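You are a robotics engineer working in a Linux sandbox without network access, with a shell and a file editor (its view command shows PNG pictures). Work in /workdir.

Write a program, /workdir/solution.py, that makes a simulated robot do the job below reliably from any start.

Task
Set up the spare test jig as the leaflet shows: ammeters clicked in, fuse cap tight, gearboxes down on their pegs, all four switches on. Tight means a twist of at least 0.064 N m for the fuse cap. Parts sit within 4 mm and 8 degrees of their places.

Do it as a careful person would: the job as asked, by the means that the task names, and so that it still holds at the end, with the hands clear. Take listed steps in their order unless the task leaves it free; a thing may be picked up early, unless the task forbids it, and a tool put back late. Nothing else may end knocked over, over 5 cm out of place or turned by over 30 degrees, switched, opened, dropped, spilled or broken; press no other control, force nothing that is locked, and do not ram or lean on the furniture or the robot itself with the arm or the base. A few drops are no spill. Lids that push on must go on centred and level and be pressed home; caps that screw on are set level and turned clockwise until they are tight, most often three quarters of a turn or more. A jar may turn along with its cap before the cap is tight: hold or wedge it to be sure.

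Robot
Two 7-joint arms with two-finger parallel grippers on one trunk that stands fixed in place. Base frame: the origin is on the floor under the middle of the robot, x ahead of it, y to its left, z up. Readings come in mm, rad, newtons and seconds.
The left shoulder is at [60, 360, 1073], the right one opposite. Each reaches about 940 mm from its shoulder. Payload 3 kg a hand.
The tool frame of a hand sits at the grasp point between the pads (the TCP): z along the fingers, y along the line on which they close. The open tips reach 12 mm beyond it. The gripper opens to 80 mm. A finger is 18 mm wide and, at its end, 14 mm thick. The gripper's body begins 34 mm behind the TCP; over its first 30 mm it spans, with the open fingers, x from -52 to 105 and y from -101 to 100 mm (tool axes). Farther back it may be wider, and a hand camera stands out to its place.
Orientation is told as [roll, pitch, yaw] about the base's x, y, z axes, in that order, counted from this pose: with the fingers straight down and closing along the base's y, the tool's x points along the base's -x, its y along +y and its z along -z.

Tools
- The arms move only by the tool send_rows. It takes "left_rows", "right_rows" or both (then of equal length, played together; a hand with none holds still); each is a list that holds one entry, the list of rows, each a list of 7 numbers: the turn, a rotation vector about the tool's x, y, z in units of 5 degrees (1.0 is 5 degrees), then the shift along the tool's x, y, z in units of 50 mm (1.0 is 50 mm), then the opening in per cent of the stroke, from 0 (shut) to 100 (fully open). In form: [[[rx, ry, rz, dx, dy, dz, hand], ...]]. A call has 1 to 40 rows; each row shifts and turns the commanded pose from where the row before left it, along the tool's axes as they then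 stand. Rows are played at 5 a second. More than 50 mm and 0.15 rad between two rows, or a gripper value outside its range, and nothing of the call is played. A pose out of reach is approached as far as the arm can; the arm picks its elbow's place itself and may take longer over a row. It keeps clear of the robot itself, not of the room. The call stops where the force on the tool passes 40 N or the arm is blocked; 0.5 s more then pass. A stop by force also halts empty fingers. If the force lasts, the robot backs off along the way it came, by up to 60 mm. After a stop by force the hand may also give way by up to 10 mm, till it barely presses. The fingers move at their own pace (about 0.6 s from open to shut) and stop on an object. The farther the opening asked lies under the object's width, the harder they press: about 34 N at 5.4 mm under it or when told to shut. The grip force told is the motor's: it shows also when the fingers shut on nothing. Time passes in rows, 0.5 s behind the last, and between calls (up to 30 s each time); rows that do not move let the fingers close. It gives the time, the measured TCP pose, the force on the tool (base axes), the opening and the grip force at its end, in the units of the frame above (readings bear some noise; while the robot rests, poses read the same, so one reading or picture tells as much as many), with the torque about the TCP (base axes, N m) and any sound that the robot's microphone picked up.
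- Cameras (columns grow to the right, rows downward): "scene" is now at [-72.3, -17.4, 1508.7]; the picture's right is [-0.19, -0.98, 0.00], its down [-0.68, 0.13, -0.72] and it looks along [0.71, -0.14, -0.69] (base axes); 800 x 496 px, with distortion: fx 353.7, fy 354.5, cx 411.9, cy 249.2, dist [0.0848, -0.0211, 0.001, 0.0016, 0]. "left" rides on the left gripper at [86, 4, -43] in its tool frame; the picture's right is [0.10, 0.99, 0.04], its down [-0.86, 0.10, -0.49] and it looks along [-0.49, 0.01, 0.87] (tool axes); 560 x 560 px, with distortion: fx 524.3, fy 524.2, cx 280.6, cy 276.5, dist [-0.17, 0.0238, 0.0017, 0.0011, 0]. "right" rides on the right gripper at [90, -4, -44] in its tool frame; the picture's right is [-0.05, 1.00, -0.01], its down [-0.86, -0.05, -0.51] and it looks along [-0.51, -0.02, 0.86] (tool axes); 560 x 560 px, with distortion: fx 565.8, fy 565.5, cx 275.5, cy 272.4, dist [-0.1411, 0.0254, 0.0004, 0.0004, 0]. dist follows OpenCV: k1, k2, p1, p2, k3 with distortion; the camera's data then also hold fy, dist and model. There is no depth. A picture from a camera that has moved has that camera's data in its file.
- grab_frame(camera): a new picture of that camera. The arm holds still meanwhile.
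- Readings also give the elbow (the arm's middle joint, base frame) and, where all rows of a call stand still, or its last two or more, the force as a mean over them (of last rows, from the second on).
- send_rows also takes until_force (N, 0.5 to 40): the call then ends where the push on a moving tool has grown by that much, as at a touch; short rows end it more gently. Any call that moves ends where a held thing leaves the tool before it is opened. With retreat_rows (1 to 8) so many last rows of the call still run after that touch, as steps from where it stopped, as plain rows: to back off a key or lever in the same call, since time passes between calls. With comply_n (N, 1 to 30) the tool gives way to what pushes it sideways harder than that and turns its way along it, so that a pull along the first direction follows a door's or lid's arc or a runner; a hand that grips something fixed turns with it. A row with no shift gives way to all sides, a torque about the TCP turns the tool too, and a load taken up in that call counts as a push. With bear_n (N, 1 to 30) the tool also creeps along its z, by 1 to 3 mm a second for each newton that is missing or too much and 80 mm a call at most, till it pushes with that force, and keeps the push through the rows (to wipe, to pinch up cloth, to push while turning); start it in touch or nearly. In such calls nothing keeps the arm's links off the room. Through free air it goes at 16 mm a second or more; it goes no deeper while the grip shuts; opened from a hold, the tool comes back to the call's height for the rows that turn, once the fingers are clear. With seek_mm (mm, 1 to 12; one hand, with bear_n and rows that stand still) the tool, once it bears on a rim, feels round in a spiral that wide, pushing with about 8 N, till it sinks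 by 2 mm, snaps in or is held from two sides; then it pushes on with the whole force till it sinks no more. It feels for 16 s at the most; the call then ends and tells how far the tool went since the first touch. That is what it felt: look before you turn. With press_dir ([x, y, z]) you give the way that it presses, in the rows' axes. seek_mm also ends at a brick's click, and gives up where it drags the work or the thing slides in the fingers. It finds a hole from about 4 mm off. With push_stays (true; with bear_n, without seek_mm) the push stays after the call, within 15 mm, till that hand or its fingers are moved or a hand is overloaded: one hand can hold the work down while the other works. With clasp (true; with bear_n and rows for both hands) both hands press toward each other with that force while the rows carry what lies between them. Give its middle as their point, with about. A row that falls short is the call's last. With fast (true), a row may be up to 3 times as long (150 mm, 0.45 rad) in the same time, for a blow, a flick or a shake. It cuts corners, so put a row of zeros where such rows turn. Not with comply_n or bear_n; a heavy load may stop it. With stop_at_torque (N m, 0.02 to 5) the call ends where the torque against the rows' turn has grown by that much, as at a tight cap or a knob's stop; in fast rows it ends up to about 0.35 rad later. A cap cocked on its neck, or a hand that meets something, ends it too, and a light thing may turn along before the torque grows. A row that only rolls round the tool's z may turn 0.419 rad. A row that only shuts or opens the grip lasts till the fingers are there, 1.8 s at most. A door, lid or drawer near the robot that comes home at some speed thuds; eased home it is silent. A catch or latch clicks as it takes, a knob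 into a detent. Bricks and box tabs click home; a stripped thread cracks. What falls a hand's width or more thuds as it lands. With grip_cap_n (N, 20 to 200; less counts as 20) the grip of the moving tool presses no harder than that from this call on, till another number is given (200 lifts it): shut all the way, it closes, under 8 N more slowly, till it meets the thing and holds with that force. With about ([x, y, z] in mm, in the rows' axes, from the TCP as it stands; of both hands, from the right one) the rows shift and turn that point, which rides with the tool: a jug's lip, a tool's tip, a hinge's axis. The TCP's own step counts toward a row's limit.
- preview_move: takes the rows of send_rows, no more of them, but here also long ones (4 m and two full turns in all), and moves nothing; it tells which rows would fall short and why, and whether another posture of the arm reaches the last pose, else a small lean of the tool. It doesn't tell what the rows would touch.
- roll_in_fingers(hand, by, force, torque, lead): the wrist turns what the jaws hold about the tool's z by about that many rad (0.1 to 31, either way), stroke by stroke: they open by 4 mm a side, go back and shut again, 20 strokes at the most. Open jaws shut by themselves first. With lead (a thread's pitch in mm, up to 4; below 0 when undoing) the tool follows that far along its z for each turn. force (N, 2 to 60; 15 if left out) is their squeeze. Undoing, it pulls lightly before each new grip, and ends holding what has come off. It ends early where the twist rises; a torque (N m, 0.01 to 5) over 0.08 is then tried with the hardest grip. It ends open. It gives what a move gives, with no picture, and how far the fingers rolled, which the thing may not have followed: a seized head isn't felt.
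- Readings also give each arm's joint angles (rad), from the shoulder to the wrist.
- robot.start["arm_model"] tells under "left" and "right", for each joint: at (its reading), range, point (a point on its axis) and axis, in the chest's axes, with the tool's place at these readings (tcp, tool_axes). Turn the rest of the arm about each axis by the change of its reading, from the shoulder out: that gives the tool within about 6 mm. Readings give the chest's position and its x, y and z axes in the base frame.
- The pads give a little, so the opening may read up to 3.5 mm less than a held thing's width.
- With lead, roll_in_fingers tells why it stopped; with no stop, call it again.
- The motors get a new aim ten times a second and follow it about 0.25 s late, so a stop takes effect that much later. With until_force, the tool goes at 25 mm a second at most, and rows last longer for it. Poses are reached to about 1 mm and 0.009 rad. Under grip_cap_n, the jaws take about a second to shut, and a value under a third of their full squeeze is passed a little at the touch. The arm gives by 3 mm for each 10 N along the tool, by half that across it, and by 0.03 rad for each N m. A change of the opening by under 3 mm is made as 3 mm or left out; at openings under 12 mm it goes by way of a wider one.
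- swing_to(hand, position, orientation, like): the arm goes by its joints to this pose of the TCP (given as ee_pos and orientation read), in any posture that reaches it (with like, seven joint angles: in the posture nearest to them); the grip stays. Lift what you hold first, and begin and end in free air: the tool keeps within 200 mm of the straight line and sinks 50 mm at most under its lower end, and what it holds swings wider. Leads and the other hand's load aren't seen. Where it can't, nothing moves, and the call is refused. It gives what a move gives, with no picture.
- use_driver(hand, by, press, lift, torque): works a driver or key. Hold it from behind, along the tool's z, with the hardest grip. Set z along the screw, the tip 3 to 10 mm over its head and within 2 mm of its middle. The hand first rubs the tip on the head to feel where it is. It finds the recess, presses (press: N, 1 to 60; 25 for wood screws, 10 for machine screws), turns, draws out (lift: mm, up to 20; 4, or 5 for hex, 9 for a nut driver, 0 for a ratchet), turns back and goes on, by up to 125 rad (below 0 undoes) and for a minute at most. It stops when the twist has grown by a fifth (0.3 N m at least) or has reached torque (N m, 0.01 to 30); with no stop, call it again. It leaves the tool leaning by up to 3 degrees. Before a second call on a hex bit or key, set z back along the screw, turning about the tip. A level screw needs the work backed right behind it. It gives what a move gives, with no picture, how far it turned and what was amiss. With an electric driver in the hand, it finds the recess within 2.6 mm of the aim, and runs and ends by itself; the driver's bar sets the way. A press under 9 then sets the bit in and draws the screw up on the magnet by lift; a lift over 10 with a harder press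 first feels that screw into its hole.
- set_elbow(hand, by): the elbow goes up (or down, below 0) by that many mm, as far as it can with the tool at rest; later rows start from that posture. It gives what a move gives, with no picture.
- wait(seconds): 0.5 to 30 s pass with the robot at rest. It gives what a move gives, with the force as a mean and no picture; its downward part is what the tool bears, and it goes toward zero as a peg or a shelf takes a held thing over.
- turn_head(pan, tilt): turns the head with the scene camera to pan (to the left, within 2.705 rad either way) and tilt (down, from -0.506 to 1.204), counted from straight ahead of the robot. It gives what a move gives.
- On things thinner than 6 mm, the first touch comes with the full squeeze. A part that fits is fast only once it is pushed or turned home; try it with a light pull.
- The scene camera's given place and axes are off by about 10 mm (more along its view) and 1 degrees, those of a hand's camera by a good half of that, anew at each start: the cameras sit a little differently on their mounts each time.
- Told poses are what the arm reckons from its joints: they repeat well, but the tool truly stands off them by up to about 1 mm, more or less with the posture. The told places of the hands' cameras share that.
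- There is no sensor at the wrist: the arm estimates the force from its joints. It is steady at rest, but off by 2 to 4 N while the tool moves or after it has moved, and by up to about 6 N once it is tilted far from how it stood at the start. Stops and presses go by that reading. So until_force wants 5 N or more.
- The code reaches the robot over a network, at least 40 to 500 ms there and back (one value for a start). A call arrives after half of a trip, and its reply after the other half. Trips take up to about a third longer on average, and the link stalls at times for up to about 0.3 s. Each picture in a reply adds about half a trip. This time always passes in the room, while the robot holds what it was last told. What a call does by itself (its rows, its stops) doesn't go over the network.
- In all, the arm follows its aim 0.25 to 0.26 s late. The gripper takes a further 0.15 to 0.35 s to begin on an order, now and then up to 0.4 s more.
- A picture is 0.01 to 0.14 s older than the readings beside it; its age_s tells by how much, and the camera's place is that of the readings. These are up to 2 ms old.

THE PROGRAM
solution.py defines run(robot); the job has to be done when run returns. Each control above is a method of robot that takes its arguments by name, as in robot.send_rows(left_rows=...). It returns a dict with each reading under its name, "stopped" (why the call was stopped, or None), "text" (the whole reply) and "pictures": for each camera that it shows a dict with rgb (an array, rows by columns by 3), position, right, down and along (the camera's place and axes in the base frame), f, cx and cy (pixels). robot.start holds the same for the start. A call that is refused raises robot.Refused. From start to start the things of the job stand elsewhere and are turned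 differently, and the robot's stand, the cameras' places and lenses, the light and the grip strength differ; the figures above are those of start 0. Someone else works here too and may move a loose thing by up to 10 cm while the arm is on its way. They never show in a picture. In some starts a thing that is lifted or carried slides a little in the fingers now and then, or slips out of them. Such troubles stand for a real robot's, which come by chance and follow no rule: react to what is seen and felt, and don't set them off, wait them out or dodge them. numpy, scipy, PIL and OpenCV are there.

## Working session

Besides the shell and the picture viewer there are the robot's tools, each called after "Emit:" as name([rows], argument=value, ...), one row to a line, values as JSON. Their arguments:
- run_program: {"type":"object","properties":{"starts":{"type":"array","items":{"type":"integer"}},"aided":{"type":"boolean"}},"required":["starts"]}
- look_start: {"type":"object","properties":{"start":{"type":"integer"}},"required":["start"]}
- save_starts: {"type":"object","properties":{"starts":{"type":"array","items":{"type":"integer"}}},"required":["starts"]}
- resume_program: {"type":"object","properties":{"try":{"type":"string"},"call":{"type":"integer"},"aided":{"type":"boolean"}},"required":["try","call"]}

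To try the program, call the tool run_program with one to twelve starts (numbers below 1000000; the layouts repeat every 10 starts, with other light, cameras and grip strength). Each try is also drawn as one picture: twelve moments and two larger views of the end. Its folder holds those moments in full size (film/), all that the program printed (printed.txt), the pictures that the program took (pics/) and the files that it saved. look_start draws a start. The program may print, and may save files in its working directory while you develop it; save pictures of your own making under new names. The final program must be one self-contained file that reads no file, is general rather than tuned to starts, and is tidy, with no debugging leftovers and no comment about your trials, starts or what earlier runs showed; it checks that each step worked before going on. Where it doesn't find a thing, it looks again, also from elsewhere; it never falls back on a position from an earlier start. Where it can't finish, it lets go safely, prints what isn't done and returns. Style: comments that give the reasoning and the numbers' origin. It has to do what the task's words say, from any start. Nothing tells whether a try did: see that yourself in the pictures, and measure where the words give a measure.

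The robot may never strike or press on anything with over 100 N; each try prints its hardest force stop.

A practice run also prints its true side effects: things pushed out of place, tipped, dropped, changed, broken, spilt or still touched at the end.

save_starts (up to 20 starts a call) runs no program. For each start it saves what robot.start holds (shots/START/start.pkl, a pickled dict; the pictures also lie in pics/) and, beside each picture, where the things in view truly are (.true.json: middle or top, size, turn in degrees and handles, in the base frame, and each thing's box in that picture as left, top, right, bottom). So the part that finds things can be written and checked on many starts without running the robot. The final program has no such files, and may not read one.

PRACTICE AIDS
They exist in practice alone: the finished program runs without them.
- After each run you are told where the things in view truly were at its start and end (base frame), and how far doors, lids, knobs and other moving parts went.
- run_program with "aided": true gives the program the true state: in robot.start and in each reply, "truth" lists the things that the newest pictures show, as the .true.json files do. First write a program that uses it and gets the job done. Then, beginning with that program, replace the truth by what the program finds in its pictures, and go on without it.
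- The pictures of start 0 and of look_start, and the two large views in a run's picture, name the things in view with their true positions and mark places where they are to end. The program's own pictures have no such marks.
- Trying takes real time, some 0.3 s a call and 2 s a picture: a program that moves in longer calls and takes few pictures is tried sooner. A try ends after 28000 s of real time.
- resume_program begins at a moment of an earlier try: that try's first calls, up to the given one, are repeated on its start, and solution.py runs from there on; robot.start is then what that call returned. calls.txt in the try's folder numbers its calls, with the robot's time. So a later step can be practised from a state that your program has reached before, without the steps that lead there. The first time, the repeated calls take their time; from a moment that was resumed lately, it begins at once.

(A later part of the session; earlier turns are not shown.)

```bash
cd /workdir && cat src/70_moving.py
```

```text
# ---------------------------------------------------------------------------
# Getting a part from where it lies into a hand that can seat it.
# ---------------------------------------------------------------------------

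# On the scale of Hand.effort, where 2 or 3 is easy.
HANDOVER_COST, SHOVE_COST, PUT_DOWN_COST = 4.0, 14.0, 22.0
TRACK_POINTS = 6  # along a shove


def come_and_go(tools):
    """For each working pose: itself, the pose drawn back along the fingers, and the pose lifted."""
    return np.stack([tools, tools @ shift(-STAND_OFF * EZ), shift(STAND_OFF * EZ) @ tools], -3)


def can_pass(giving, taking):
    """For each pair of grasps: whether both hands have room on the part, also with open fingers."""
    fits = angle_between(giving.poses[:, None, :3, 2], taking.poses[:, :3, 2]) > 75
    i, j = np.nonzero(fits)
    between = inverse(giving.poses[i]) @ taking.poses[j]
    room = finger_boxes(taking.openings[j]).at(between).gap(finger_boxes(giving.openings[i]), 4) > 3
    body = HAND_BODY + CAMERA_CASE.at(USUAL_MOUNT).grown(8)
    room[room] = (finger_boxes(taking.openings[j[room]]) + body).at(between[room]).gap(
        finger_boxes(giving.openings[i[room]]) + body, 5) > 4
    fits[i, j] = room
    return fits


class Prospects:
    """What it still costs to seat a part of one kind, for each hand and grasp, by way of handovers."""

    def __init__(self, cell, kind):
        self.cell, self.kind = cell, kind
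        grasps = kind.grasps
        direct = {hand: self.seating(hand, grasps).min((0, 1)) + grasps.costs for hand in cell.hands}
        # Grasps worth passing to: the best that seat the part, and a spread of others in between.
        best = {hand: np.argsort(direct[hand])[:60] for hand in cell.hands}
        self.takes = {hand: grasps[best[hand]] for hand in cell.hands}
        self.values = {hand: direct[hand][best[hand]] for hand in cell.hands}
        spread = np.argsort(grasps.costs + kind.rng.uniform(0, 3, len(grasps)))[:150]
        via = {hand: self.passing(hand, grasps[spread]).min(1) + grasps.costs[spread] for hand in cell.hands}
        self.takes = {hand: grasps[np.r_[best[hand], spread]] for hand in cell.hands}
        self.values = {hand: np.r_[self.values[hand], via[hand]] for hand in cell.hands}

    def seating(self, hand, grasps):
        """The effort of seating with these grasps, by open seat, spin and grasp."""
        kind, obstacles = self.kind, self.cell.obstacles()
        spun, seats = grasps.spun(kind.spins), kind.seats(self.cell.jig)
        costs = [hand.effort(come_and_go(seats[seat] @ spun.poses), spun.openings, obstacles)[0]
                 for seat in self.cell.open_seats(kind)]
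        return np.reshape(costs, (-1, len(kind.spins), len(grasps))) + kind.awkwardness(grasps)

    def passing(self, hand, grasps):
        """The cost from each of these grasps on, if the other hand takes over with each of its own."""
        fits = can_pass(grasps, self.takes[hand.other]) & self.kind.passable
        return np.where(fits, HANDOVER_COST + self.values[hand.other], np.inf)

    def onward(self, hand, grasps):
        laying = PUT_DOWN_COST + np.minimum(self.kind.ways_down(grasps)[2].min(0), 30)
        return np.min([self.seating(hand, grasps).min((0, 1)), self.passing(hand, grasps).min(1), laying], 0)

    def anew(self, poses):
        """The cost of picking the part up again from each of these poses and seating it."""
        costs, obstacles = np.full(len(poses), PUT_DOWN_COST + 8), self.cell.obstacles()
        for hand in self.cell.hands:
            takes, values = self.takes[hand].spun(self.kind.spins), np.tile(self.values[hand], len(self.kind.spins))
            i, j = np.nonzero((poses[:, 2, :3] @ takes.poses[:, :3, 2].T < -0.5) & np.isfinite(values)
                              & (abs(poses[:, 2, :3] @ takes.poses[:, :3, 1].T) < 0.1))
            efforts = hand.effort(come_and_go(poses[i] @ takes.poses[j]), takes.openings[j], obstacles)[0]
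            np.minimum.at(costs, i, efforts + values[j])
        return costs


def last_look(hand, part):
    """Make sure from close by that the part is still there: it may be moved while the arm is on its way."""
    kind, view = part.kind, hand.snap()
    T, matches = fit_pose(kind.shape, part.T, [view], (3, 2, 1), hand.cell.hiders(part), trust(part.T, 0.35, 0.4))
    share, worth = agreement(matches, 0.9)
    note("  last look", share, worth, kind.difference(T, part.T))  #DEV
    show("last", [view], [(kind.shape, T)])  #DEV
    if worth > 10 and (share < 0.4 or kind.difference(T, part.T) > 3.5):
        raise Setback(f"the {kind.name} isn't where it was")
    part.T = T


def see_load(hand, views):
    """Measure how the part sits in the fingers; it may have turned as they shut, or slid since.

    The views are the other hand's. The hand's own camera sees too little of the part to search
    with, but it fixes the depth that they leave open. Gives whether the pictures bear the measure out.
    """
    hand.check_load()
    part, kind, tool, own = hand.load, hand.load.kind, hand.tool, hand.snap()
    expected, hiders, fingers = tool @ hand.load_pose, hand.cell.hiders(), finger_boxes(hand.width).at(tool)

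    def doubt(poses):
        return (np.minimum(kind.difference(poses, expected), 25) / 400
                + np.maximum(abs(kind.boxes.at(poses).gap(fingers)) - 3, 0) / 50)

    def refined(T):
        for reaches in ((5, 4, 3), (3, 2, 1.2)):
            T, matches = fit_pose(kind.shape, T, views + [own], reaches, hiders, trust(T, 1, 2))
        return T, agreement(matches, 1.0)[0] - doubt(T[None])[0]

    T, share = refined(expected)
    note("  load", len(views), share, kind.difference(T, expected))  #DEV
    # Where that is in doubt, first slides from the expected hold are tried, then all holds of this width.
    misfit = abs(kind.grasps.widths - hand.width)
    for enough, holds, count, wobble in ((0.65 + (kind.difference(T, expected) > 3), hand.load_pose[None], 4000, 0.15),
                                         (0.6, inverse(kind.grasps.poses[misfit < misfit.min() + 3]), 30000, 0.02)):
        if share < enough:
            slides = kind.rng.normal(size=(count, 6)) * [7, 1, 7, wobble, 0.4, wobble] * kind.rng.uniform(0.2, 1.5, (count, 1))
            searched = narrow_in(kind, nudged(tool, slides) @ kind.rng.choice(holds, count), views, hiders, doubt, 12)
            T, share = max((T, share), refined(searched[0]), key=lambda fit: fit[1])
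            note("    searched", share, searched[1], kind.difference(T, expected))  #DEV
    show("load", views + [own], [(kind.shape, T)])  #DEV
    clear = share > 0.42 + min(kind.difference(T, expected), 5) / 60
    if clear:
        hand.load_pose = inverse(tool) @ T
    part.T = tool @ hand.load_pose
    return clear


def side_view(hand, part, unlike=()):
    """A list with this hand's picture of a part that the other hand works on; empty if it gets none."""
    away = part.middle - hand.arm.shoulder
    view = hand.look_at(part.middle, 160 + 1.6 * part.kind.size,
                        np.degrees(np.arctan2(away[1], away[0])) - 20 * hand.arm.side, 25, unlike, part)
    return [view] if view else []


def measure_load(hand):
    """The other hand looks at the load from two sides, and from more as long as it isn't clear how it sits."""
    part = hand.load
    part.T = hand.tool @ hand.load_pose
    views = side_view(hand.other, part)
    for _ in range(3):
        views += side_view(hand.other, part, views)
        if views and see_load(hand, views):
            return
    raise Setback(f"it isn't clear how the {part.kind.name} sits in the fingers")


class Pick:
    """The best way to pick a part up: hand, grasp, posture and cost; the cost is inf if there is none."""

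    def __init__(self, cell, part, prospects=None, also=Boxes(), makeshift=False):
        self.part, self.cost, self.effort = part, np.inf, np.inf
        kind, obstacles = part.kind, cell.obstacles(part) + also
        near = obstacles.near(part.middle, 220)

        def tightness(tools, openings):
            cost = squeeze(np.max([hand.arm.slack(tools) for hand in cell.hands], 0), 4, 10)
            for T in (tools, tools @ shift(-STAND_OFF * EZ)):
                cost += squeeze(finger_boxes(openings).at(T).gap(near, 5), 1, 5)
                cost += squeeze(USUAL_BODY.at(T).gap(near, 15), 4, 15)
            arm_cost, hopeful = np.full(len(tools), 40.0), cost < 30
            for hand in cell.hands:
                q, strain = hand.arm.solve(tools[hopeful])
                strain += squeeze(hand.arm.link_boxes(q).gap(obstacles), 10, 40)
                arm_cost[hopeful] = np.minimum(arm_cost[hopeful], strain)
            return cost + arm_cost

        if kind.boxes.at(shift(np.outer((12, 25), EZ)) @ part.T).gap(cell.things(part)).min() < -7:
            return  # something lies on it
        grasps = kind.makeshifts(part.T, tightness) if makeshift else kind.grasps.spun(kind.spins)
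        for hand in cell.hands:
            costs, postures = hand.effort(come_and_go(part.T @ grasps.entries), grasps.openings, obstacles)
            costs += grasps.costs + part.grudge(part.T @ grasps.entries)
            order = np.argsort(costs)
            if not makeshift:  # of grasps that differ only by a spin, the easiest will do
                order = first_of_each(order, order % len(kind.grasps))
            best = order[np.isfinite(costs[order])][:240]
            if len(best):
                totals = costs[best] + (0.7 * prospects.onward(hand, grasps[best]) if prospects else 0)
                if totals.min() < self.cost:
                    k = best[totals.argmin()]
                    self.cost, self.effort, self.hand = totals.min(), costs[k], hand
                    self.grasp, self.posture = grasps[k], postures[k]

    def carry_out(self):
        hand, part, grasp = self.hand, self.part, self.grasp
        note("PICK", part.kind.name, jig_xy(hand.cell, part), hand.name, self.cost, self.effort, grasp.entries[:3, 1:].T, grasp.widths, grasp.openings)  #DEV
        part.failed_tools.append(part.T @ grasp.entries)
        hand.grip(grasp.openings)
        hand.travel(part.T @ grasp.entries @ shift(-STAND_OFF * EZ), self.posture)
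        last_look(hand, part)
        hand.reach_in(part.T @ grasp.entries)
        hand.take(part, grasp)
        hand.lift_clear()
        hand.check_load()
        part.failed_tools.pop()


def unease(cell, kind, poses):
    """How badly a part would lie at these poses: close to other things, far off, or near the bench's edges."""
    middles = apply(poses, kind.centre)
    x, y, _ = apply(inverse(cell.jig.T), middles).T
    far = np.min([norm((middles - hand.arm.shoulder)[:, :2], axis=1) for hand in cell.hands], 0)
    return np.maximum(far - 680, 0) / 25 + np.maximum(60 - y, 0) / 15 + np.maximum(abs(x) - 480, 0) / 10


def tips_to(spots, facing, tools):
    """The tools shifted so that the leading face, edge or corner of the shut tips is 3 mm short of each spot."""
    toward, tips = -(facing[:, None] @ tools[:, :3, :3])[:, 0], np.array([9, 14, 11.5])
    leading = np.clip(toward / 0.3, -1, 1) * tips
    back = (abs(toward) * tips - toward * leading).sum(1) + 3
    return shift(spots + back[:, None] * facing) @ tools @ shift(-leading)


def slides(cell, part, count):
    """Ways to slide a part into the open, pushed from behind or drawn by its top.

    Gives for each the first tool pose, the track from there on, whether it bears down, and a cost.
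    """
    kind, rng = part.kind, part.kind.rng
    on_bench = kind.lowest(part.T) < cell.jig.bench + 2.5
    around = cell.hiders(part) + (cell.tray.grown([-5, -5, 30]) if on_bench else Boxes())
    ways, lengths = apply(turn(EZ, np.arange(0, 360, 3)), EX), np.arange(0, 161, 10.0)
    poses = (shift(ways[:, None] * lengths[:, None]) @ part.T).reshape(-1, 4, 4)
    gaps = kind.boxes.at(poses).gap(around, 60).reshape(-1, len(lengths))
    costs = unease(cell, kind, poses).reshape(gaps.shape) - 1.5 * np.sqrt(np.maximum(gaps, 0)) + lengths / 60
    gains = np.where(np.minimum.accumulate(gaps, 1) > np.minimum(gaps[:, :1], 2) - 3, costs[:, :1] - costs, 0)
    if len(kind.spins) > 1:  # a round part would roll away sideways
        gains[abs(ways @ part.T[:3, 2]) < 0.9] = 0
    i, j = np.unravel_index(rng.choice(np.flatnonzero(gains >= 0.5 * gains.max()), count), gains.shape)
    points, normals = apply(part.T, kind.skin[0]), kind.skin[1] @ part.T[:3, :3].T
    from_middle = (points - part.middle) * [1, 1, 0] / kind.size
    off_line = abs(np.cross(EZ, ways) @ from_middle.T)
    # Pressed onto the holder or the tray, a part would take them along.
    top = (normals[:, 2] > 0.7) & (points[:, 2] > points[:, 2].max() - 3) & (norm(from_middle, axis=1) < 0.6) & on_bench
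    touchable = top | (ways @ normals.T < -0.8) & (off_line < 0.35) & kind.passable
    k = np.array([rng.choice(np.flatnonzero(row)) if row.any() else 0 for row in touchable[i]])
    leans, (bearings, yaws) = rng.uniform(0, 55, count), rng.uniform(0, 360, (2, count))
    tools = turn(apply(turn(EZ, bearings), EX), leans) @ turn(EZ, yaws) @ pose(TOOL_DOWN)
    costs = gains.max() - gains[i, j] + 3 * ~top[k] + 4 * off_line[i, k] + leans / 20
    return (tips_to(points[k], np.where(top[k, None], EZ, normals[k]), tools),
            np.linspace(0, ways[i] * lengths[j, None], TRACK_POINTS + 1, axis=1)[:, 1:], top[k],
            np.where(touchable[i, k] & (gains[i, j] > 1), costs, np.inf))


def rightings(part, count):
    """The same for standing a leaning gearbox up: the tips lead its top along the arc about its foot's low edge."""
    kind, rng, up = part.kind, part.kind.rng, part.T[:3, 2]
    low_side, axis = -np.sign(part.T[2, 0]), part.T[:3, 1]
    spots = apply(part.T, kind.scale * rng.uniform([0, -5, 76.5], [11, 28, 76.5], (count, 3)) * [low_side, 1, 1])
    turns = turn(axis, np.linspace(0, 90 - angle_between(part.T[:3, 0], EZ), TRACK_POINTS),
                 apply(part.T, kind.scale * 13.1 * low_side * EX))
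    # The hand leans the way it goes, so that the same edge of the tips stays the lowest.
    ahead, aside, yaws = rng.uniform([0, -30, 0], [30, 30, 360], (count, 3)).T
    tools = turn(axis, -low_side * ahead) @ turn(np.cross(axis, EZ), aside) @ turn(EZ, yaws) @ pose(TOOL_DOWN)
    tracks = np.swapaxes(apply(turns, spots - 1.5 * up) - (spots + 3 * up), 0, 1)
    return tips_to(spots, np.tile(up, (count, 1)), tools), tracks, np.zeros(count, bool), (ahead + abs(aside)) / 20


class Shove:
    """The best way to move a part with shut fingers so that it can be picked up."""

    def __init__(self, cell, part, also=Boxes()):
        self.part, self.effort = part, np.inf
        leaning = part.kind is cell.gearbox and abs(part.T[2, 0]) > 0.35 and part.T[2, 2] > 0.45
        options = rightings(part, 3000) if leaning else slides(cell, part, 12000)
        tools, tracks, bearing, costs = (field[np.isfinite(options[-1])] for field in options)
        paths = np.concatenate([come_and_go(tools), shift(tracks) @ tools[:, None]], 1)
        for hand in cell.hands:
            efforts, postures = hand.effort(paths, 0, cell.obstacles(part) + also)
            efforts += SHOVE_COST + costs + part.grudge(tools)
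            efforts[(finger_boxes(0) + hand.body).at(paths[:, :2]).gap(part.kind.boxes.at(part.T)).min(1) < 1] = np.inf
            if efforts.min(initial=np.inf) < self.effort:
                n = efforts.argmin()
                self.effort, self.hand, self.posture = efforts[n], hand, postures[n]
                self.tool, self.track, self.by_top = inverse(part.T) @ tools[n], tracks[n], bearing[n]

    def carry_out(self):
        hand, part = self.hand, self.part
        note("SHOVE", part.kind.name, jig_xy(hand.cell, part), hand.name, self.effort, self.track[-1], self.by_top, (part.T @ self.tool)[:3, 2])  #DEV
        part.failed_tools.append(part.T @ self.tool)
        hand.grip(0)
        hand.travel(part.T @ self.tool @ shift(-STAND_OFF * EZ), self.posture)
        last_look(hand, part)
        hand.reach_in(part.T @ self.tool)
        start = hand.tool
        if self.by_top:  # the rubber tips hold better on the part than the part does on the bench
            hand.glide(shift(-12 * EZ) @ start, step=2, until_force=6)
            hand.glide(hand.tool, hand.tool, *shift(self.track) @ hand.tool, step=6.5, bear_n=6, press_dir=hand.downward)
        else:
            hand.glide(*shift(self.track) @ start, step=4, until_force=14)
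        part.T = shift((hand.tool - start)[:3, 3] * [1, 1, 0]) @ part.T
        hand.lift_clear()


def best_way(cell, part, prospects=None, also=Boxes()):
    """A neat pick if there is an easy one; else the least awkward of that, a makeshift pick and a shove."""
    way = Pick(cell, part, prospects, also)
    if way.effort > 9:
        way = min(way, Pick(cell, part, prospects, also, makeshift=True), key=lambda pick: pick.cost)
    if way.effort > SHOVE_COST + 4:
        way = min(way, Shove(cell, part, also), key=lambda way: way.effort)
    return way


def fetch(cell, parts):
    """Pick up the easiest of these parts, or slide it to where it can be picked up."""
    efforts = [Pick(cell, part).effort + 3 * part.tries for part in parts]
    if min(efforts) > 9:
        efforts = [min(best_way(cell, part).effort, 60) + 3 * part.tries for part in parts]
    part = parts[np.argmin(efforts)]
    part.tries += 1
    cell.inspect(part)
    if part in cell.parts:
        way = best_way(cell, part, Prospects(cell, part.kind))
        if not np.isfinite(way.effort):
            raise Setback(f"no way to get at the {part.kind.name}")
        way.carry_out()


def meeting_pose(giver, take):
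    """A pose for the part, low over the bench, at which both arms are at ease: (pose, postures) or None."""
    cell, taker, kind = giver.cell, giver.other, giver.load.kind
    count = 6000
    places = apply(cell.jig.T, kind.rng.uniform([-450, 70, 150], [450, 190, 330], (count, 3)))
    poses = pose(Rotation.random(count, random_state=kind.rng).as_matrix(), places) @ shift(-kind.centre)
    gives, takes = poses @ inverse(giver.load_pose), poses @ take.poses
    keep = np.nonzero((giver.arm.slack(gives) > 25) & (taker.arm.slack(takes) > 25))[0]
    obstacles = cell.obstacles().grown(15)
    cost, q_give = giver.effort(come_and_go(gives[keep]), giver.width, obstacles)
    more, q_take = taker.effort(come_and_go(takes[keep]), take.openings, obstacles)
    cost += more + (places[keep, 2] - cell.jig.bench) / 100 + 0.1 * ((q_give - giver.joints) ** 2).sum(1)
    cost[kind.boxes.at(poses[keep]).gap(obstacles) < 15] = np.inf
    for k in np.argsort(cost)[:40]:
        hands = [hand.body.at(T[keep[k]]) for hand, T in ((giver, gives), (taker, takes))]
        links = [giver.arm.link_boxes(q_give[k]), taker.arm.link_boxes(q_take[k])]
        if np.isfinite(cost[k]) and min(links[0].gap(hands[1] + links[1]), links[1].gap(hands[0])) > 30:
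            note("  meeting", apply(inverse(cell.jig.T), places[keep[k]]), cost[k])  #DEV
            return poses[keep[k]], q_give[k], q_take[k]
    return None


def hand_over(giver, take, meeting):
    taker, part = giver.other, giver.load
    T, q_give, q_take = meeting
    note("HANDOVER to", taker.name, take.poses[:3, 1:].T, take.widths)  #DEV
    giver.travel(T @ inverse(giver.load_pose), q_give)
    taker.grip(take.openings)
    taker.travel(T @ take.poses @ shift(-(STAND_OFF + 35) * EZ), q_take)
    if not see_load(giver, [taker.snap()]):
        measure_load(giver)
        raise Setback(f"the {part.kind.name} needed a closer look")
    tool = part.T @ take.poses
    giving = (finger_boxes(giver.width + 8) + giver.body).at(giver.tool)
    if apart(part.T, T)[1] > 15 or taker.boxes().at(tool).gap(giving) < 0.5:
        raise Setback(f"the {part.kind.name} has slid too far for this handover")
    taker.reach_in(tool)
    taker.take(part, take, tolerance=3.5)
    giver.let_go()
    taker.check_load()


def put_down(hand, prospects=None):
    """Lay the load on a free spot of the bench, so that it is easy to take anew."""
    cell, part, kind, count = hand.cell, hand.load, hand.load.kind, 5000
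    rng, obstacles = kind.rng, cell.obstacles()
    released, settled, way_costs = kind.ways_down(hand.grasp)
    ways = rng.choice(np.argsort(way_costs[:, 0])[:8], count)
    places = apply(cell.jig.T, rng.uniform([-530, 20, 0], [530, 330, 0], (count, 3)))
    spots = shift(places) @ turn(EZ, rng.uniform(0, 360, count))
    poses = spots @ released[ways]
    gaps = kind.boxes.at(poses).gap(cell.hiders() + cell.tray + cell.seat_boxes(cell.ammeter).grown(60), 60)
    costs, postures = hand.effort(come_and_go(poses @ inverse(hand.load_pose)), hand.width + 10, obstacles)
    costs += unease(cell, kind, poses) + 2 * way_costs[ways, 0] + np.where(gaps > 8, (60 - gaps) / 10, np.inf)
    best = np.argsort(costs)[:100]
    if prospects:
        lying = spots[best] @ settled[ways[best]]
        costs[best] += prospects.anew(shift(np.outer(cell.jig.bench - kind.lowest(lying), EZ)) @ lying)
    k = best[costs[best].argmin()]
    if not np.isfinite(costs[k]):
        raise Setback(f"no place to put the {kind.name} down")
    note("PUT DOWN", apply(inverse(cell.jig.T), poses[k, :3, 3]), poses[k, 2, :3], costs[k], gaps[k])  #DEV
    hand.travel(shift(STAND_OFF * EZ) @ poses[k] @ inverse(hand.load_pose), postures[k])
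    with suppress(Setback):  # even a part that can't be made out has to go down somehow
        measure_load(hand)
    hand.check_load()
    tool = poses[k] @ inverse(hand.load_pose)
    if (finger_boxes(hand.width) + hand.body).at(shift(3 * EZ) @ tool).gap(obstacles) < 0:
        raise Setback(f"the {kind.name} has slid in the fingers")
    hand.glide(shift(30 * EZ) @ tool, shift(-8 * EZ) @ tool, step=4, step_angle=0.06, until_force=6)
    part.T, part.handlings, part.failed_tools = hand.tool @ hand.load_pose, 0, []
    hand.let_go()
```

```bash
cd /workdir && cat src/50_hand.py
```

```text
# ---------------------------------------------------------------------------
# Moving: one hand with its arm and camera.
# ---------------------------------------------------------------------------

STAND_OFF = 50.0  # a hand comes and goes straight along its fingers over this length


class Setback(Exception):
    """A step didn't work; the caller looks again and tries anew."""


def squeeze(gap, least, easy):
    """A cost for a narrow gap: none where it is easy, 3 at the least that will do, and steeply more under that."""
    return np.where(gap < least, 6 + 3 * (least - gap), 3 * (np.maximum(easy - gap, 0) / (easy - least)) ** 2)


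class Hand:
    def __init__(self, cell, name):
        self.cell, self.name = cell, name
        start = cell.robot.start
        self.arm = Kinematics(start["arm_model"][name], start["chest position"])
        self.camera = Camera()
        self.told_mounts = [inverse(self.tool) @ told_pose(start["pictures"][name])]
        self.opening = min(self.width, STROKE)
        self.load = None  # the part in the fingers
        self.load_pose = None  # its pose in tool axes
        self.load_cost = 0.0  # and how poor the hold on it is
        # Beside the head camera's view of the bench and out of the other arm's way.
        self.rest = pose(TOOL_DOWN, self.arm.shoulder + [320, self.arm.side * 200, 50])

    @property
    def other(self):
        return next(hand for hand in self.cell.hands if hand is not self)

    def reading(self, what):
        return np.array(self.cell.readings[f"{self.name}_{what}"], float)

    @property
    def tool(self):
        return pose(Rotation.from_euler("xyz", self.reading("orientation")).as_matrix() @ TOOL_DOWN,
                    self.reading("ee_pos"))

    @property
    def joints(self):
        return self.reading("joint angles")

    @property
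    def width(self):
        return float(self.reading("gripper_width"))

    @property
    def force(self):
        return self.reading("contact_force")

    @property
    def downward(self):
        return (-self.tool[2, :3]).tolist()

    @property
    def grasp(self):
        return Grasps(inverse(self.load_pose)[None], np.array([self.width]), np.array([self.load_cost]))

    @property
    def told_mount(self):
        mean = np.mean(self.told_mounts, 0)
        return frame(mean[:3, 2], mean[:3, 0], mean[:3, 3])

    @property
    def mount(self):
        """The camera's pose in tool axes."""
        return self.told_mount @ self.camera.correction

    @property
    def body(self):
        """The hand without its fingers, in tool axes."""
        return HAND_BODY + CAMERA_CASE.at(self.mount)

    def boxes(self):
        """The hand as it is now, with its load, in tool axes."""
        boxes = finger_boxes(self.width) + self.body
        return boxes + self.load.kind.boxes.at(self.load_pose) if self.load else boxes

    def room_taken(self):
        return self.boxes().at(self.tool) + self.arm.link_boxes(self.joints)

    def effort(self, paths, openings, obstacles):
        """How awkward it is to work along short paths (n x steps x 4 x 4); inf where it can't be done.

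        It adds up the arm's strain and the lack of room, and also gives the posture at the first step.
        """
        cost, postures = np.zeros(len(paths)), np.zeros((len(paths), 7))
        openings, places = np.broadcast_to(openings, cost.shape), paths[..., :3, 3].reshape(-1, 3)
        cost[(self.arm.slack(paths) < 2).any(1)] = np.inf
        if not np.isfinite(cost).any():
            return cost, postures
        middle, extent = places.mean(0), norm(np.ptp(places, axis=0))

        def charge(gap, least, easy):
            return np.where(gap < least, np.inf, squeeze(gap, least, easy))

        for step in range(paths.shape[1]):
            weight = 0.1 if step else 1
            ok = np.isfinite(cost)
            cost[ok] += weight * charge(finger_boxes(openings[ok]).at(paths[ok, step]).gap(
                obstacles.near(middle, extent + 90), 5), 1, 5)
            ok = np.isfinite(cost)
            cost[ok] += weight * charge(self.body.at(paths[ok, step]).gap(obstacles.near(middle, extent + 200), 15), 3, 15)
            ok = np.isfinite(cost)
            q, strain = self.arm.solve(paths[ok, step], postures[ok] if step else None, 20)
            cost[ok] += weight * (strain + charge(self.arm.link_boxes(q).gap(obstacles), 10, 40))
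            if not step:
                postures[ok] = q
        return cost, postures

    # -- rows ---------------------------------------------------------------

    def play(self, rows, **options):
        return self.cell.call("send_rows", **{self.name + "_rows": [rows]}, **options)

    def glide(self, *path, start=None, step=40.0, step_angle=0.12, **options):
        """Move in straight lines through the poses. Gives why it stopped, or None.

        Rows count from the pose last commanded. That is taken to be the measured one, which takes
        out the arm's errors as it goes; where the hand is held off its aim, `start` tells it.
        """
        rows, T = [], self.tool if start is None else start
        for goal in path:
            spin, way = rotation_vector(inverse(T) @ goal), goal[:3, 3] - T[:3, 3]
            count = int(max(norm(way) / step, norm(spin) / step_angle)) + 1
            for k in range(count):
                R = T[:3, :3] @ rotation(spin * k / count)
                rows.append(np.r_[np.degrees(spin) / count / 5, way @ R / count / 50,
                                  100 * self.opening / STROKE].tolist())
            T = goal
        for first in range(0, len(rows), 40):
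            stopped = self.play(rows[first:first + 40], **options)["stopped"]
            if stopped:
                return stopped
        return None

    def hold_still(self, rows=1, **options):
        return self.play([[0, 0, 0, 0, 0, 0, 100 * self.opening / STROKE]] * rows, **options)

    def grip(self, opening, **options):
        self.opening = float(np.clip(opening, 0, STROKE))
        self.hold_still(**options)

    def settle_at(self, T, tolerance=0.35):
        """Friction leaves the TCP, or the load's foot, up to 1 mm off; small further shifts take that out."""
        point = self.load_pose[:3, 3] if self.load else np.zeros(3)
        for share in (1, 0.7, 0.5):
            miss = apply(T, point) - apply(self.tool, point)
            if norm(miss) < tolerance:
                break
            self.glide(shift(share * miss) @ self.tool)

    # -- taking and letting go ----------------------------------------------

    def reach_in(self, T):
        """Bring the fingers to a pose along their length; if they run into something they come out again."""
        entry = self.tool
        stopped = (self.glide(T @ shift(-STAND_OFF * EZ), step=15, step_angle=0.06)
                   or self.glide(T, step=5, until_force=9))
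        note("  reach", stopped, (inverse(T) @ self.tool)[:3, 3], apart(T, self.tool)[1], self.force)  #DEV
        if apart(self.tool, T)[0] > 4:
            self.glide(entry, step=10)
            raise Setback("the fingers met something on the way in")
        if not stopped:
            self.settle_at(T, 0.6)

    def take(self, part, grasp, tolerance=9.0):
        """Shut the fingers; they have the part if they stop at about its width."""
        self.grip(0)
        note("  shut", self.width, grasp.widths, self.reading("gripper_force"), self.force)  #DEV
        if abs(self.width - grasp.widths) > tolerance:
            self.grip(grasp.openings)
            self.glide(self.tool @ shift(-STAND_OFF * EZ), step=12)
            raise Setback(f"the fingers didn't get the {part.kind.name} properly")
        self.load, self.load_cost = part, grasp.costs
        self.load_pose = inverse(self.tool) @ part.T @ grasp.entries @ inverse(grasp.poses)

    def check_load(self):
        if self.load and self.width < 3:
            part, self.load = self.load, None
            self.cell.parts.remove(part)
            raise Setback(f"the {part.kind.name} slipped out of the fingers")

    def lift_clear(self):
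        """Rise by the straight way that leaves the most room, drawing in where the arm is stretched."""
        T, obstacles = self.tool, self.cell.obstacles()
        inward = unit((self.arm.shoulder - T[:3, 3]) * [1, 1, 0])
        ways = 65 * unit([EZ, EZ - T[:3, 2], -T[:3, 2], EZ + 0.3 * inward, *(EZ + 0.4 * np.r_[T[:3, :2].T, -T[:3, :2].T])])
        paths = shift(ways[:, None] * np.linspace(0.1, 1, 7)[:, None]) @ T
        merit = self.boxes().at(paths).gap(obstacles, 10).sum(1) + np.minimum(self.arm.slack(paths), 20).sum(1) / 4
        if self.glide(*paths[merit.argmax(), [0, 1, -1]], step=10):
            self.check_load()
            raise Setback("something held the hand down")

    def let_go(self):
        self.grip(self.width + 10)
        self.load = None
        self.glide(self.tool @ shift(-STAND_OFF * EZ), step=10)

    # -- free air -----------------------------------------------------------

    def room_at(self, q, obstacles):
        """Least gap between the obstacles and this arm with hand and load, for postures q."""
        return (self.boxes().at(self.arm.forward(q)[0]) + self.arm.link_boxes(q)).gap(obstacles)

    def load_depth(self, q):
        """How far behind the row of switches the load would be."""
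        if not self.load:
            return np.full(len(q), np.inf)
        return apply(inverse(self.cell.jig.T) @ self.arm.forward(q)[0] @ self.load_pose, self.load.kind.centre)[:, 1]

    def route(self, start, goal, obstacles):
        """Postures that lead clear from start to goal by straight swings of the joints, or None.

        The stations are both ends raised or drawn back and some high places; legs are checked lazily.
        """
        ends = self.arm.forward(np.array([start, goal]))[0]
        nodes = [start, goal]
        for T, q in zip(ends, (start, goal)):
            inward = unit((self.arm.shoulder - T[:3, 3]) * [1, 1, 0])
            moves = [-60 * T[:3, 2], -140 * T[:3, 2], 70 * EZ, 120 * EZ + 60 * inward, 200 * EZ + 150 * inward,
                     100 * EZ + 150 * self.arm.side * EY]
            found, strain = self.arm.solve(shift(moves) @ T, q)
            nodes += list(found[np.isfinite(strain)])
        rest = self.arm.solve(self.rest)[0][0]
        nodes = np.array(nodes + [rest, (2 * rest + start + goal) / 4])
        lengths = abs(nodes[:, None] - nodes).max(2) + 0.6
        # 25 mm all along, except that near an end the gap may shrink to what it is there.
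        needs = np.r_[np.minimum(self.room_at(nodes[:2], obstacles) - 2, 25), np.full(len(nodes) - 2, 25.0)]
        # A load stays over the bench, so that nothing can fall to the floor.
        least_depth = min(20, *(self.load_depth(nodes[:2]) - 15))
        checked = set()
        while True:
            total, before = dijkstra(lengths, indices=0, return_predecessors=True)
            if not np.isfinite(total[1]):
                return None
            order = [1]
            while order[0]:
                order.insert(0, before[order[0]])
            for a, b in zip(order, order[1:]):
                if (a, b) in checked:
                    continue
                q = np.linspace(nodes[a], nodes[b], int(lengths[a, b] * 20))
                need = np.minimum(needs[a] + 80 * abs(q - q[0]).max(1), needs[b] + 80 * abs(q - q[-1]).max(1))
                if (self.room_at(q, obstacles) < np.minimum(need, 25)).any():
                    lengths[a, b] = lengths[b, a] = np.inf
                lengths[a, b] += max(least_depth - self.load_depth(q).min(), 0) / 10
                checked.add((a, b))
                break
            else:
                return nodes[order]

    def swing(self, q, splits=3):
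        """Swing the joints straight to q. Gives why it stopped, or None.

        swing_to takes a way of its own if the tool would stray 200 mm from the straight line or sink
        50 mm under its ends; such a swing goes in halves, so that the way stays the one that was checked.
        """
        tools = self.arm.forward(np.linspace(self.joints, q, 12))[0]
        places, T = tools[:, :3, 3], tools[-1]
        line = np.linspace(places[0], places[-1], len(places))
        if norm(places - line, axis=1).max() < 180 and places[:, 2].min() > line[:, 2].min() - 40:
            orientation = Rotation.from_matrix(T[:3, :3] @ TOOL_DOWN).as_euler("xyz")
            with suppress(Setback):
                return self.cell.call("swing_to", hand=self.name, position=T[:3, 3].tolist(),
                                      orientation=orientation.tolist(), like=q.tolist())["stopped"]
        if not splits:
            return "the robot finds no way"
        return self.swing((self.joints + q) / 2, splits - 1) or self.swing(q, splits - 1)

    def travel(self, T, near=None):
        """Go through free air to the pose T, in a posture like `near`. An idle other hand makes way."""
        goal, strain = self.arm.solve(T, self.joints if near is None else near, 0.15 if near is None else 3.0)
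        if not np.isfinite(strain[0]):
            raise Setback("a pose is out of reach")

        def way(least):
            if self.room_at(goal[0], self.other.room_taken()) > least:
                return self.route(self.joints, goal[0], self.cell.obstacles() + self.other.room_taken())
            return None

        if self.other.load or self.other.resting or T is self.rest:
            stations = way(8)
        elif (stations := way(28)) is None:
            self.other.park()
            stations = way(8)
        if stations is None:
            raise Setback("no clear way to a pose")
        for q in stations[1:]:
            stopped = self.swing(q)
            self.check_load()
            if stopped:
                raise Setback(f"stopped on the way: {stopped}")
        distance, angle = apart(self.tool, T)
        if distance > 6 or angle > 3:
            raise Setback("the arm fell short of a pose")

    @property
    def resting(self):
        return apart(self.tool, self.rest)[0] < 20

    def park(self):
        if not self.resting:
            self.travel(self.rest)

    # -- pictures -----------------------------------------------------------

    def snap(self):
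        picture = self.cell.robot.grab_frame(camera=self.name)["pictures"][self.name]
        self.told_mounts.append(inverse(self.tool) @ told_pose(picture))
        fingers = [finger_boxes(hand.width).grown(2).at(hand.tool) for hand in self.cell.hands]
        other = self.other
        return View(picture, self.camera,
                    fingers[0] + fingers[1] + other.body.grown(3).at(other.tool) + other.arm.link_boxes(other.joints))

    def look_at(self, target, distance, bearing, dip, unlike=(), part=None):
        """A picture of the target from as near the wished side as the arm gets with a free sight.

        bearing is the direction of view about z and dip its slope, in degrees. It keeps away from
        the directions of the views in `unlike` and from those in which `part` is partly hidden.
        Gives None if there is no such place.
        """
        bearings, dips, distances, rolls = grid(bearing + np.arange(-75, 76, 15), np.arange(10, 86, 7.5),
                                                distance * np.array([0.85, 1, 1.25, 1.6]), (-40, 0, 40))
        sights = turn(EZ, bearings) @ turn(EY, dips)
        along = sights[:, :3, 0]
        cameras = frame(along, sights[:, :3, 1], target - along * distances[:, None]) @ turn(EZ, rolls)
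        wished = (turn(EZ, bearing) @ turn(EY, dip))[:3, 0]
        cost = (12 * np.arccos(np.clip(along @ wished, -1, 1)) + 10 * abs(np.log(distances / distance))
                + abs(rolls) / 20 + abs(bearings - bearing) / 60)
        for view in unlike:
            cost += 30 * np.maximum(0.6 - np.arccos(np.clip(along @ unit(target - view.eye), -1, 1)), 0)
        tools = cameras @ inverse(self.mount)
        obstacles = self.cell.obstacles() + self.other.room_taken().grown(30 if self.other.load else 0)
        hiders = self.cell.fixtures() + self.other.body.at(self.other.tool) + self.other.arm.link_boxes(self.other.joints)
        for length in np.unique(distances):
            beam = Boxes.spanning([(-8, 8, -8, 8, 0, length - 45)]).at(cameras[distances == length])
            cost[distances == length] += 15 * (beam.gap(hiders, 1) < 0)
        if part:
            hiders += self.cell.things(part) + finger_boxes(self.other.width + 2).at(self.other.tool)
            spots = apply(part.T, (part.kind.skin[0][::12] * 4 + part.kind.centre) / 5)
            sights, which = np.unique(along.round(6), axis=0, return_inverse=True)
            cost += 20 * np.array([hiders.screen(target - distance * sight, spots).mean() for sight in sights])[which.ravel()]
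        q, strain = self.arm.solve(tools, self.joints)
        best = np.argsort(cost + strain)[:200]
        best = best[np.isfinite(strain[best])]
        for k in best[self.room_at(q[best], obstacles) > 30][:3]:
            try:
                self.travel(tools[k], q[k])
                return self.snap()
            except Setback:
                continue
        return None
```

```bash
cd /workdir && cat src/60_cell.py src/90_main.py dev/devlib.py dev/full.py dev/e14.py
```

```text
# ---------------------------------------------------------------------------
# The robot at the bench, and what it knows of the things there.
# ---------------------------------------------------------------------------

# The trunk with the head, and the pillars that carry the shoulders, in the base frame.
TRUNK = Boxes.spanning([(-300, 60, -200, 200, 0, 1650), (-100, 170, -480, 480, 0, 1000)])
# Where the right hand looks, so that every spot of its half of the bench is seen from two sides or more:
# target (x, y in jig axes), distance, bearing and dip. The left hand mirrors them.
JIG_STOPS = [(120, 130, 300, -50, 55), (60, 200, 460, 0, 70), (130, 90, 280, 5, 78), (110, 170, 280, 35, 48)]
BENCH_STOPS = [(400, 40, 480, -30, 62), (400, 290, 480, -25, 62), *JIG_STOPS, (150, 270, 380, 70, 62),
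               (400, 290, 460, 35, 62), (400, 40, 460, 45, 62), (260, 40, 440, 0, 78)]


class Cell:
    def __init__(self, robot):
        self.robot, self.readings = robot, robot.start
        self.hands = [Hand(self, "left"), Hand(self, "right")]
        self.head = Camera()
        self.jig = None
        self.leaflet = None
        self.holder = self.tray = Boxes()
        self.kinds = self.ammeter = self.cap = self.gearbox = None
        self.parts = []
        self.surveys = 0
        self.heard = ""  # the sounds since a part was last brought to its seat

    def call(self, control, **arguments):
        try:
            self.readings = getattr(self.robot, control)(**arguments)
        except self.robot.Refused as refusal:
            raise Setback(f"the robot refused a move ({refusal})") from refusal
        self.heard += str(self.readings.get("heard", ""))
        return self.readings

    @property
    def clicked(self):
        """An ammeter snaps as it goes home and pops as it comes out."""
        return self.heard.rfind("snap") > self.heard.rfind("pop")

    def holds(self, part):
        return any(hand.load is part for hand in self.hands)

    @property
    def carrier(self):
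        return next((hand for hand in self.hands if hand.load), None)

    def fixtures(self):
        """Boxes round what stays where it is: bench, jig and leaflet."""
        if not self.jig:
            return Boxes.spanning([(350, 1500, -1500, 1500, 0, USUAL_BENCH_HEIGHT + 150)])
        # The bench begins at most 100 mm before the switches; the next bench has tall things on it.
        boxes = Boxes.spanning([(-1500, 1500, -100, 900, -60, 0), (740, 1500, -100, 900, 0, 140),
                                (700, 1500, 230, 900, 0, 330)]).at(self.jig.T) + self.jig.boxes
        return boxes + (self.leaflet or Boxes.spanning([(-330, 380, 290, 600, 0, 310)]).at(self.jig.T))

    def things(self, without=None):
        """Boxes round the holder and the parts that no hand holds."""
        lying = [part for part in self.parts if part is not without and not self.holds(part)]
        return sum((part.kind.boxes.at(part.T) for part in lying), self.holder)

    def hiders(self, without=None):
        """What may stand between a camera and a part."""
        return self.jig.boxes + (self.leaflet or Boxes()) + self.things(without)

    def obstacles(self, without=None):
        boxes = self.fixtures() + TRUNK + self.tray + self.things(without)
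        if self.jig and not self.surveys:
            boxes += Boxes.spanning([(-650, 650, -100, 450, 0, 100)]).at(self.jig.T)
        return boxes

    def loose(self, kind):
        return [part for part in self.parts if part.kind is kind and part.seat is None]

    def open_seats(self, kind):
        taken = [part.seat for part in self.parts if part.kind is kind]
        return [seat for seat in range(len(kind.seats(self.jig))) if seat not in taken]

    def seat_boxes(self, kind):
        """Boxes round the parts of this kind as they will sit."""
        return sum((kind.boxes.at(seat) for seat in kind.seats(self.jig)), Boxes())

    def nearer_hand(self, place):
        return min(self.hands, key=lambda hand: norm(hand.arm.shoulder - place))

    # -- the first look -----------------------------------------------------

    def head_view(self):
        return View(self.robot.grab_frame(camera="scene")["pictures"]["scene"], self.head,
                    self.hands[0].room_taken() + self.hands[1].room_taken())

    def find_jig(self):
        for hand in self.hands:
            hand.park()
        pan, tilt = self.readings["head pan, tilt"]
        for other_pan in (pan + 0.5, pan - 0.5, pan):
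            self.jig = spot_jig(self.head_view())
            if self.jig:
                return
            self.call("turn_head", pan=other_pan, tilt=tilt)
        raise Setback("the jig isn't to be seen")

    def tour(self, hand, stops, swerve=0):
        mirror = -hand.arm.side
        views = [hand.look_at(self.jig.point(mirror * x, y, 50), distance, self.jig.bearing + mirror * bearing + swerve, dip)
                 for x, y, distance, bearing, dip in stops]
        return [view for view in views if view]

    def survey(self, swerve):
        self.find_jig()
        views = []
        for hand in self.hands:
            own = self.tour(hand, BENCH_STOPS, swerve)
            hand.park()
            hand.camera.bench_rgb = bench_colour(self.jig, own)
            for view in own:
                view.balance(hand.camera.bench_rgb)
            views += own
        deck = apply(self.jig.T, self.jig.scale * np.stack(grid(range(-180, 181, 40), range(0, 221, 40), [DECK]), 1))
        of_jig = [view for hand in self.hands for view in sorted(
            (view for view in views if view.camera is hand.camera),
            key=lambda view: -view.sees(deck).mean() / norm(view.eye - deck.mean(0)) ** 2)[:4]]
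        self.jig, shares = calibrate(self.jig, of_jig, rough=True)
        note("jig", self.jig.T[:3, 3], self.jig.scale, np.array(shares), [views.index(v) for v in of_jig])  #DEV
        if np.median(shares) < 0.6:
            raise Setback("the jig's edges don't fit the pictures")
        self.kinds = self.gearbox, self.ammeter, self.cap = [kind(self.jig.scale) for kind in (Gearbox, Ammeter, Cap)]
        self.take_stock(views)

    # -- keeping track ------------------------------------------------------

    def take_stock(self, views):
        plan = Plan(self.jig, views, 4, self.jig.boxes)
        self.leaflet = find_leaflet(plan, self.jig.boxes + self.things()) or self.leaflet
        self.holder, self.tray = find_holder(plan, self.jig.boxes), find_tray(plan)
        self.review(views)
        self.find_missing(views, self.kinds)
        self.surveys += 1

    def search(self):
        """Look over the whole bench anew, from other sides than the last time."""
        note("SEARCH")  #DEV
        views = []
        for hand in self.hands:
            hand.other.park()
            views += self.tour(hand, BENCH_STOPS, (0, 20, -20, 10, -10)[self.surveys % 5])
        self.take_stock(views)

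    def missing(self, kind):
        return len(self.open_seats(kind)) - len(self.loose(kind))

    def find_missing(self, views, kinds):
        for kind in kinds:
            for floor in (0, DECK * self.jig.scale):  # on the bench, or fallen onto the jig
                if self.missing(kind):
                    lookalike = self.holder if kind is self.gearbox else self.tray
                    self.parts += [Part(kind, T) for T in find_parts(kind, self.missing(kind), self.jig, views,
                                                                     self.hiders(), lookalike, floor)]

    def look_round(self, hand, part, distance, sides, dip):
        """Pictures of a part's place from several sides."""
        away = part.middle - hand.arm.shoulder
        views = []
        for side in sides:
            view = hand.look_at(part.middle, distance, np.degrees(np.arctan2(away[1], away[0])) + side, dip, views, part)
            views += [view] if view else []
        return views

    def review(self, views):
        """Refit the loose parts that these views show; those that are gone are struck off and returned."""
        gone = []
        for part in [part for kind in self.kinds for part in self.loose(kind)]:
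            kind, hiders = part.kind, self.hiders(part)
            showing = [view for view in views if view.sees(apply(part.T, kind.hull), hiders).mean() > 0.6]
            if len(showing) > 1:
                chosen = best_views(showing, part.middle, 0.7 * kind.size, hiders) if len(showing) > 4 else showing
                T, sure = settle(kind, part.T, chosen, hiders)
                sure += 0.1 * (kind.difference(T, part.T) < 3)  # two looks that agree back each other
                note("  review", kind.name, jig_xy(self, part), sure, kind.difference(T, part.T))  #DEV
                if sure < kind.sure_enough + 0.15 or kind.difference(T, part.T) > 3:
                    T, sure = max((T, sure), search_pose(kind, part.middle, chosen, self.jig.floor_under(part.middle), hiders),
                                  key=lambda fit: fit[1])
                    note("    searched", sure, kind.difference(T, part.T))  #DEV
                if sure > kind.sure_enough - 0.03:
                    part.T = T
                else:
                    self.parts.remove(part)
                    gone.append(part)
        show("review", views, [(p.kind.shape, p.T) for p in self.parts])  #DEV
        return gone

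    def inspect(self, part):
        """Look closely at a part and its neighbours; look more widely for any that has been moved."""
        hand = self.nearer_hand(part.middle)
        hand.other.park()
        for gone in self.review(self.look_round(hand, part, 200 + 1.8 * part.kind.size, (-35, 35), 55)):
            if self.missing(gone.kind):
                self.find_missing(self.look_round(hand, gone, 400, (40, 0, -40), 62), [gone.kind])

# ---------------------------------------------------------------------------
# The job.
# ---------------------------------------------------------------------------

def look_over(cell):
    """Survey the bench; where that fails, twice more from other sides."""
    for swerve in (0, 20):
        with suppress(Setback):
            return cell.survey(swerve)
    return cell.survey(-20)


def check_over(cell):
    """Before the power goes on, every part is looked at once more, and set right if it has been disturbed."""
    views = []
    for hand in cell.hands:
        hand.other.park()
        views += cell.tour(hand, JIG_STOPS)
    for part in cell.parts:
        check_seat(cell, part, best_views(views, part.middle, 0.7 * part.kind.size, cell.hiders(part)))
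    install(cell, cell.ammeter)
    if cell.open_seats(cell.cap):
        fit_cap(cell)
    install(cell, cell.gearbox)


def stand_back(cell):
    """Put down whatever is still held, and take both hands away from the bench."""
    for _ in range(4):
        for hand in cell.hands:
            with suppress(Setback):
                if hand.load:
                    put_down(hand)
                hand.park()


def run(robot):
    cell = Cell(robot)
    steps = [("finding the jig and its parts", lambda: look_over(cell)),
             ("clicking the ammeters in", lambda: install(cell, cell.ammeter)),
             ("screwing the fuse cap tight", lambda: fit_cap(cell)),
             ("setting the gearboxes on their pegs", lambda: install(cell, cell.gearbox)),
             ("checking the parts over", lambda: check_over(cell)),
             ("switching on", lambda: switch_on(cell))]
    try:
        while steps:
            steps[0][1]()
            steps.pop(0)
    except Setback as setback:
        print(f"Giving up: {setback}. Not done: {', '.join(name for name, _ in steps)}.")
    finally:
        stand_back(cell)

# ---- dev only ----
import pickle, time, os, traceback
np.set_printoptions(precision=2, suppress=True, linewidth=200)
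DEV = dict(calls=0, t=0.0, shown=0, t0=time.time())
def note(*a):
    def f(x):
        if isinstance(x, (float, np.floating)): return '%.3f' % x if abs(x) < 2 else '%.1f' % x
        return ' '.join(str(np.array(x) if isinstance(x, list) else x).split())
    line = '%d %.0fs ' % (DEV['calls'], DEV['t']) + (a[0] if isinstance(a[0], str) else f(a[0])) + ' ' + ' '.join(f(x) for x in a[1:])
    if DEV.get('live'): open('log.txt', 'a').write(line + '\n')
    else: print(line)
def show(tag, views, items):
    if not DEV.get('live') or not views: return
    ims = []
    for v in views[:4]:
        im = v.rgb.copy()
        for shape, T in items:
            idx, _, _ = shape.outline(apply(inverse(T), v.eye)); P = apply(T, shape.points[idx])
            for p in v.project(P[v.sees(P)]): cv2.circle(im, tuple(np.round(p * 16).astype(int)), 16, (255, 0, 255), -1, cv2.LINE_AA, 4)
        im = cv2.resize(im[::-1, ::-1] if im.shape[0] == im.shape[1] else im, (592, 592)); cv2.putText(im, '%d %s' % (DEV['calls'], tag), (5, 585), 0, 0.7, (255, 0, 0), 2); ims.append(im)
    cv2.imwrite('v%04d_%s.jpg' % (DEV['calls'], tag), np.hstack(ims)[:, :, ::-1])
class Spy:
    def __init__(self, robot):
        self.r, self.start, self.Refused = robot, robot.start, robot.Refused; DEV['live'] = True
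    def __getattr__(self, name):
        fn = getattr(self.r, name)
        def call(**k):
            try: out = fn(**k)
            except self.r.Refused as e:
                note('REFUSED', name, str(e)[:300]); raise
            DEV['calls'] += 1; DEV['t'] = out.get('time_s', DEV['t']); DEV['last'] = out
            extra = [l for l in out.get('text', '').split('\n') if l and not l.startswith(('left_', 'right_', 'time_s', 'chest', 'head pan', 'stops so far', 'left joints', 'right joints'))]
            if name != 'grab_frame' and (out.get('stopped') or extra): note('    >', name, [x for x in k if 'rows' not in x], (out.get('stopped') or '')[:110], ' | '.join(l for l in extra if not l.startswith('stopped'))[:300])
            return out
        return call
def checkpoint(cell, tag=''):
    r, rd = cell.robot, cell.readings; cell.robot = None; cell.readings = {k: v for k, v in rd.items() if k != 'pictures'}
    def enc(o): return o
    st = dict(readings=cell.readings, start={k: v for k, v in r.start.items()} if not DEV.get('saved') else None, jig=(cell.jig.T, cell.jig.scale),
              flat=[None if b is None else (b.poses, b.halves) for b in (cell.leaflet, cell.holder, cell.tray)],
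              parts=[(cell.kinds.index(p.kind), p.T, p.seat) for p in cell.parts],
              hands=[(h.camera.correction, h.camera.bench_rgb, h.told_mounts, h.opening, cell.parts.index(h.load) if h.load else None, h.load_pose) for h in cell.hands])
    if not DEV.get('saved'): pickle.dump(st.pop('start'), open('start.pkl', 'wb'))
    DEV['saved'] = True
    pickle.dump(st, open('cp%d.pkl' % DEV['calls'], 'wb')); cell.robot, cell.readings = r, rd; note('CHECKPOINT', tag)
def restore(robot, folder, call, live=True):
    st = pickle.load(open(f'/workdir/runs/{folder}/cp{call}.pkl', 'rb')); now = robot.start if live else st['readings']
    robot.start = pickle.load(open(f'/workdir/runs/{folder}/start.pkl', 'rb')); cell = Cell(robot); DEV['calls'] = call
    cell.readings = now if 'left_ee_pos' in now else st['readings']; cell.jig = Jig(*st['jig']); cell.surveys = 1
    cell.leaflet, cell.holder, cell.tray = [None if b is None else Boxes(*b) for b in st['flat']]
    cell.kinds = cell.gearbox, cell.ammeter, cell.cap = [k(cell.jig.scale) for k in (Gearbox, Ammeter, Cap)]
    for k, T, seat in st['parts']: cell.parts.append(Part(cell.kinds[k], T)); cell.parts[-1].seat = seat
    for h, (co, rgb, tm, op, ld, lp) in zip(cell.hands, st['hands']):
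        h.camera.correction, h.camera.bench_rgb, h.told_mounts, h.opening, h.load, h.load_pose = co, rgb, tm, op, None if ld is None else cell.parts[ld], lp
    return cell
def jig_xy(cell, part): return apply(inverse(cell.jig.T), part.middle).round()
def quick(robot):
    L = pickle.load(open('/workdir/dev/q/keys.pkl', 'rb'))[round(float(robot.start['pictures']['left']['f']), 1)]
    cell = restore(Spy(robot), f'../dev/q/q{L}', 0)
    for hand in cell.hands: hand.park()
    return cell

_run = run
def run(robot):
    import builtins
    builtins_print = builtins.print
    globals()['print'] = lambda *a: note('PRINT', *a)
    try: _run(Spy(robot))
    except Exception:
        note('CRASH', traceback.format_exc()); builtins_print(traceback.format_exc()[-600:])
    lines = open('log.txt').read().split('\n')
    builtins_print('calls', DEV['calls'], 'sim', round(DEV['t']), 'real', round(time.time() - DEV['t0']), 'setbacks', sum('SETBACK' in l for l in lines), 'searches', sum(' SEARCH' in l for l in lines), [l for l in lines if 'Giving up' in l])

def run(robot):
    cell = quick(robot)
    L = {0.99: 0, 1.06: 3, 1.07: 3}.get(round(cell.jig.scale, 2), 9) if abs(cell.jig.scale - 1.055) > 0.003 else 9
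    kind = cell.ammeter if L == 3 else cell.gearbox
    try:
      for xy in {0: [(-228, 106)], 9: [(-241, 170)], 3: [(172, 283), (92, 300)]}[L]:
        for _ in range(5):
            part = min(cell.loose(kind), key=lambda p: norm(jig_xy(cell, p)[:2] - xy))
            try: checkpoint(cell); fetch(cell, [part])
            except Setback as e: note('SETBACK', e)
            if cell.carrier: break
        for _ in range(4):
            if cell.carrier:
                try: checkpoint(cell); put_down(cell.carrier, Prospects(cell, kind)) if L == 3 else advance(cell.carrier, Prospects(cell, kind))
                except Setback as e: note('SETBACK', e)
    finally: stand_back(cell)
```

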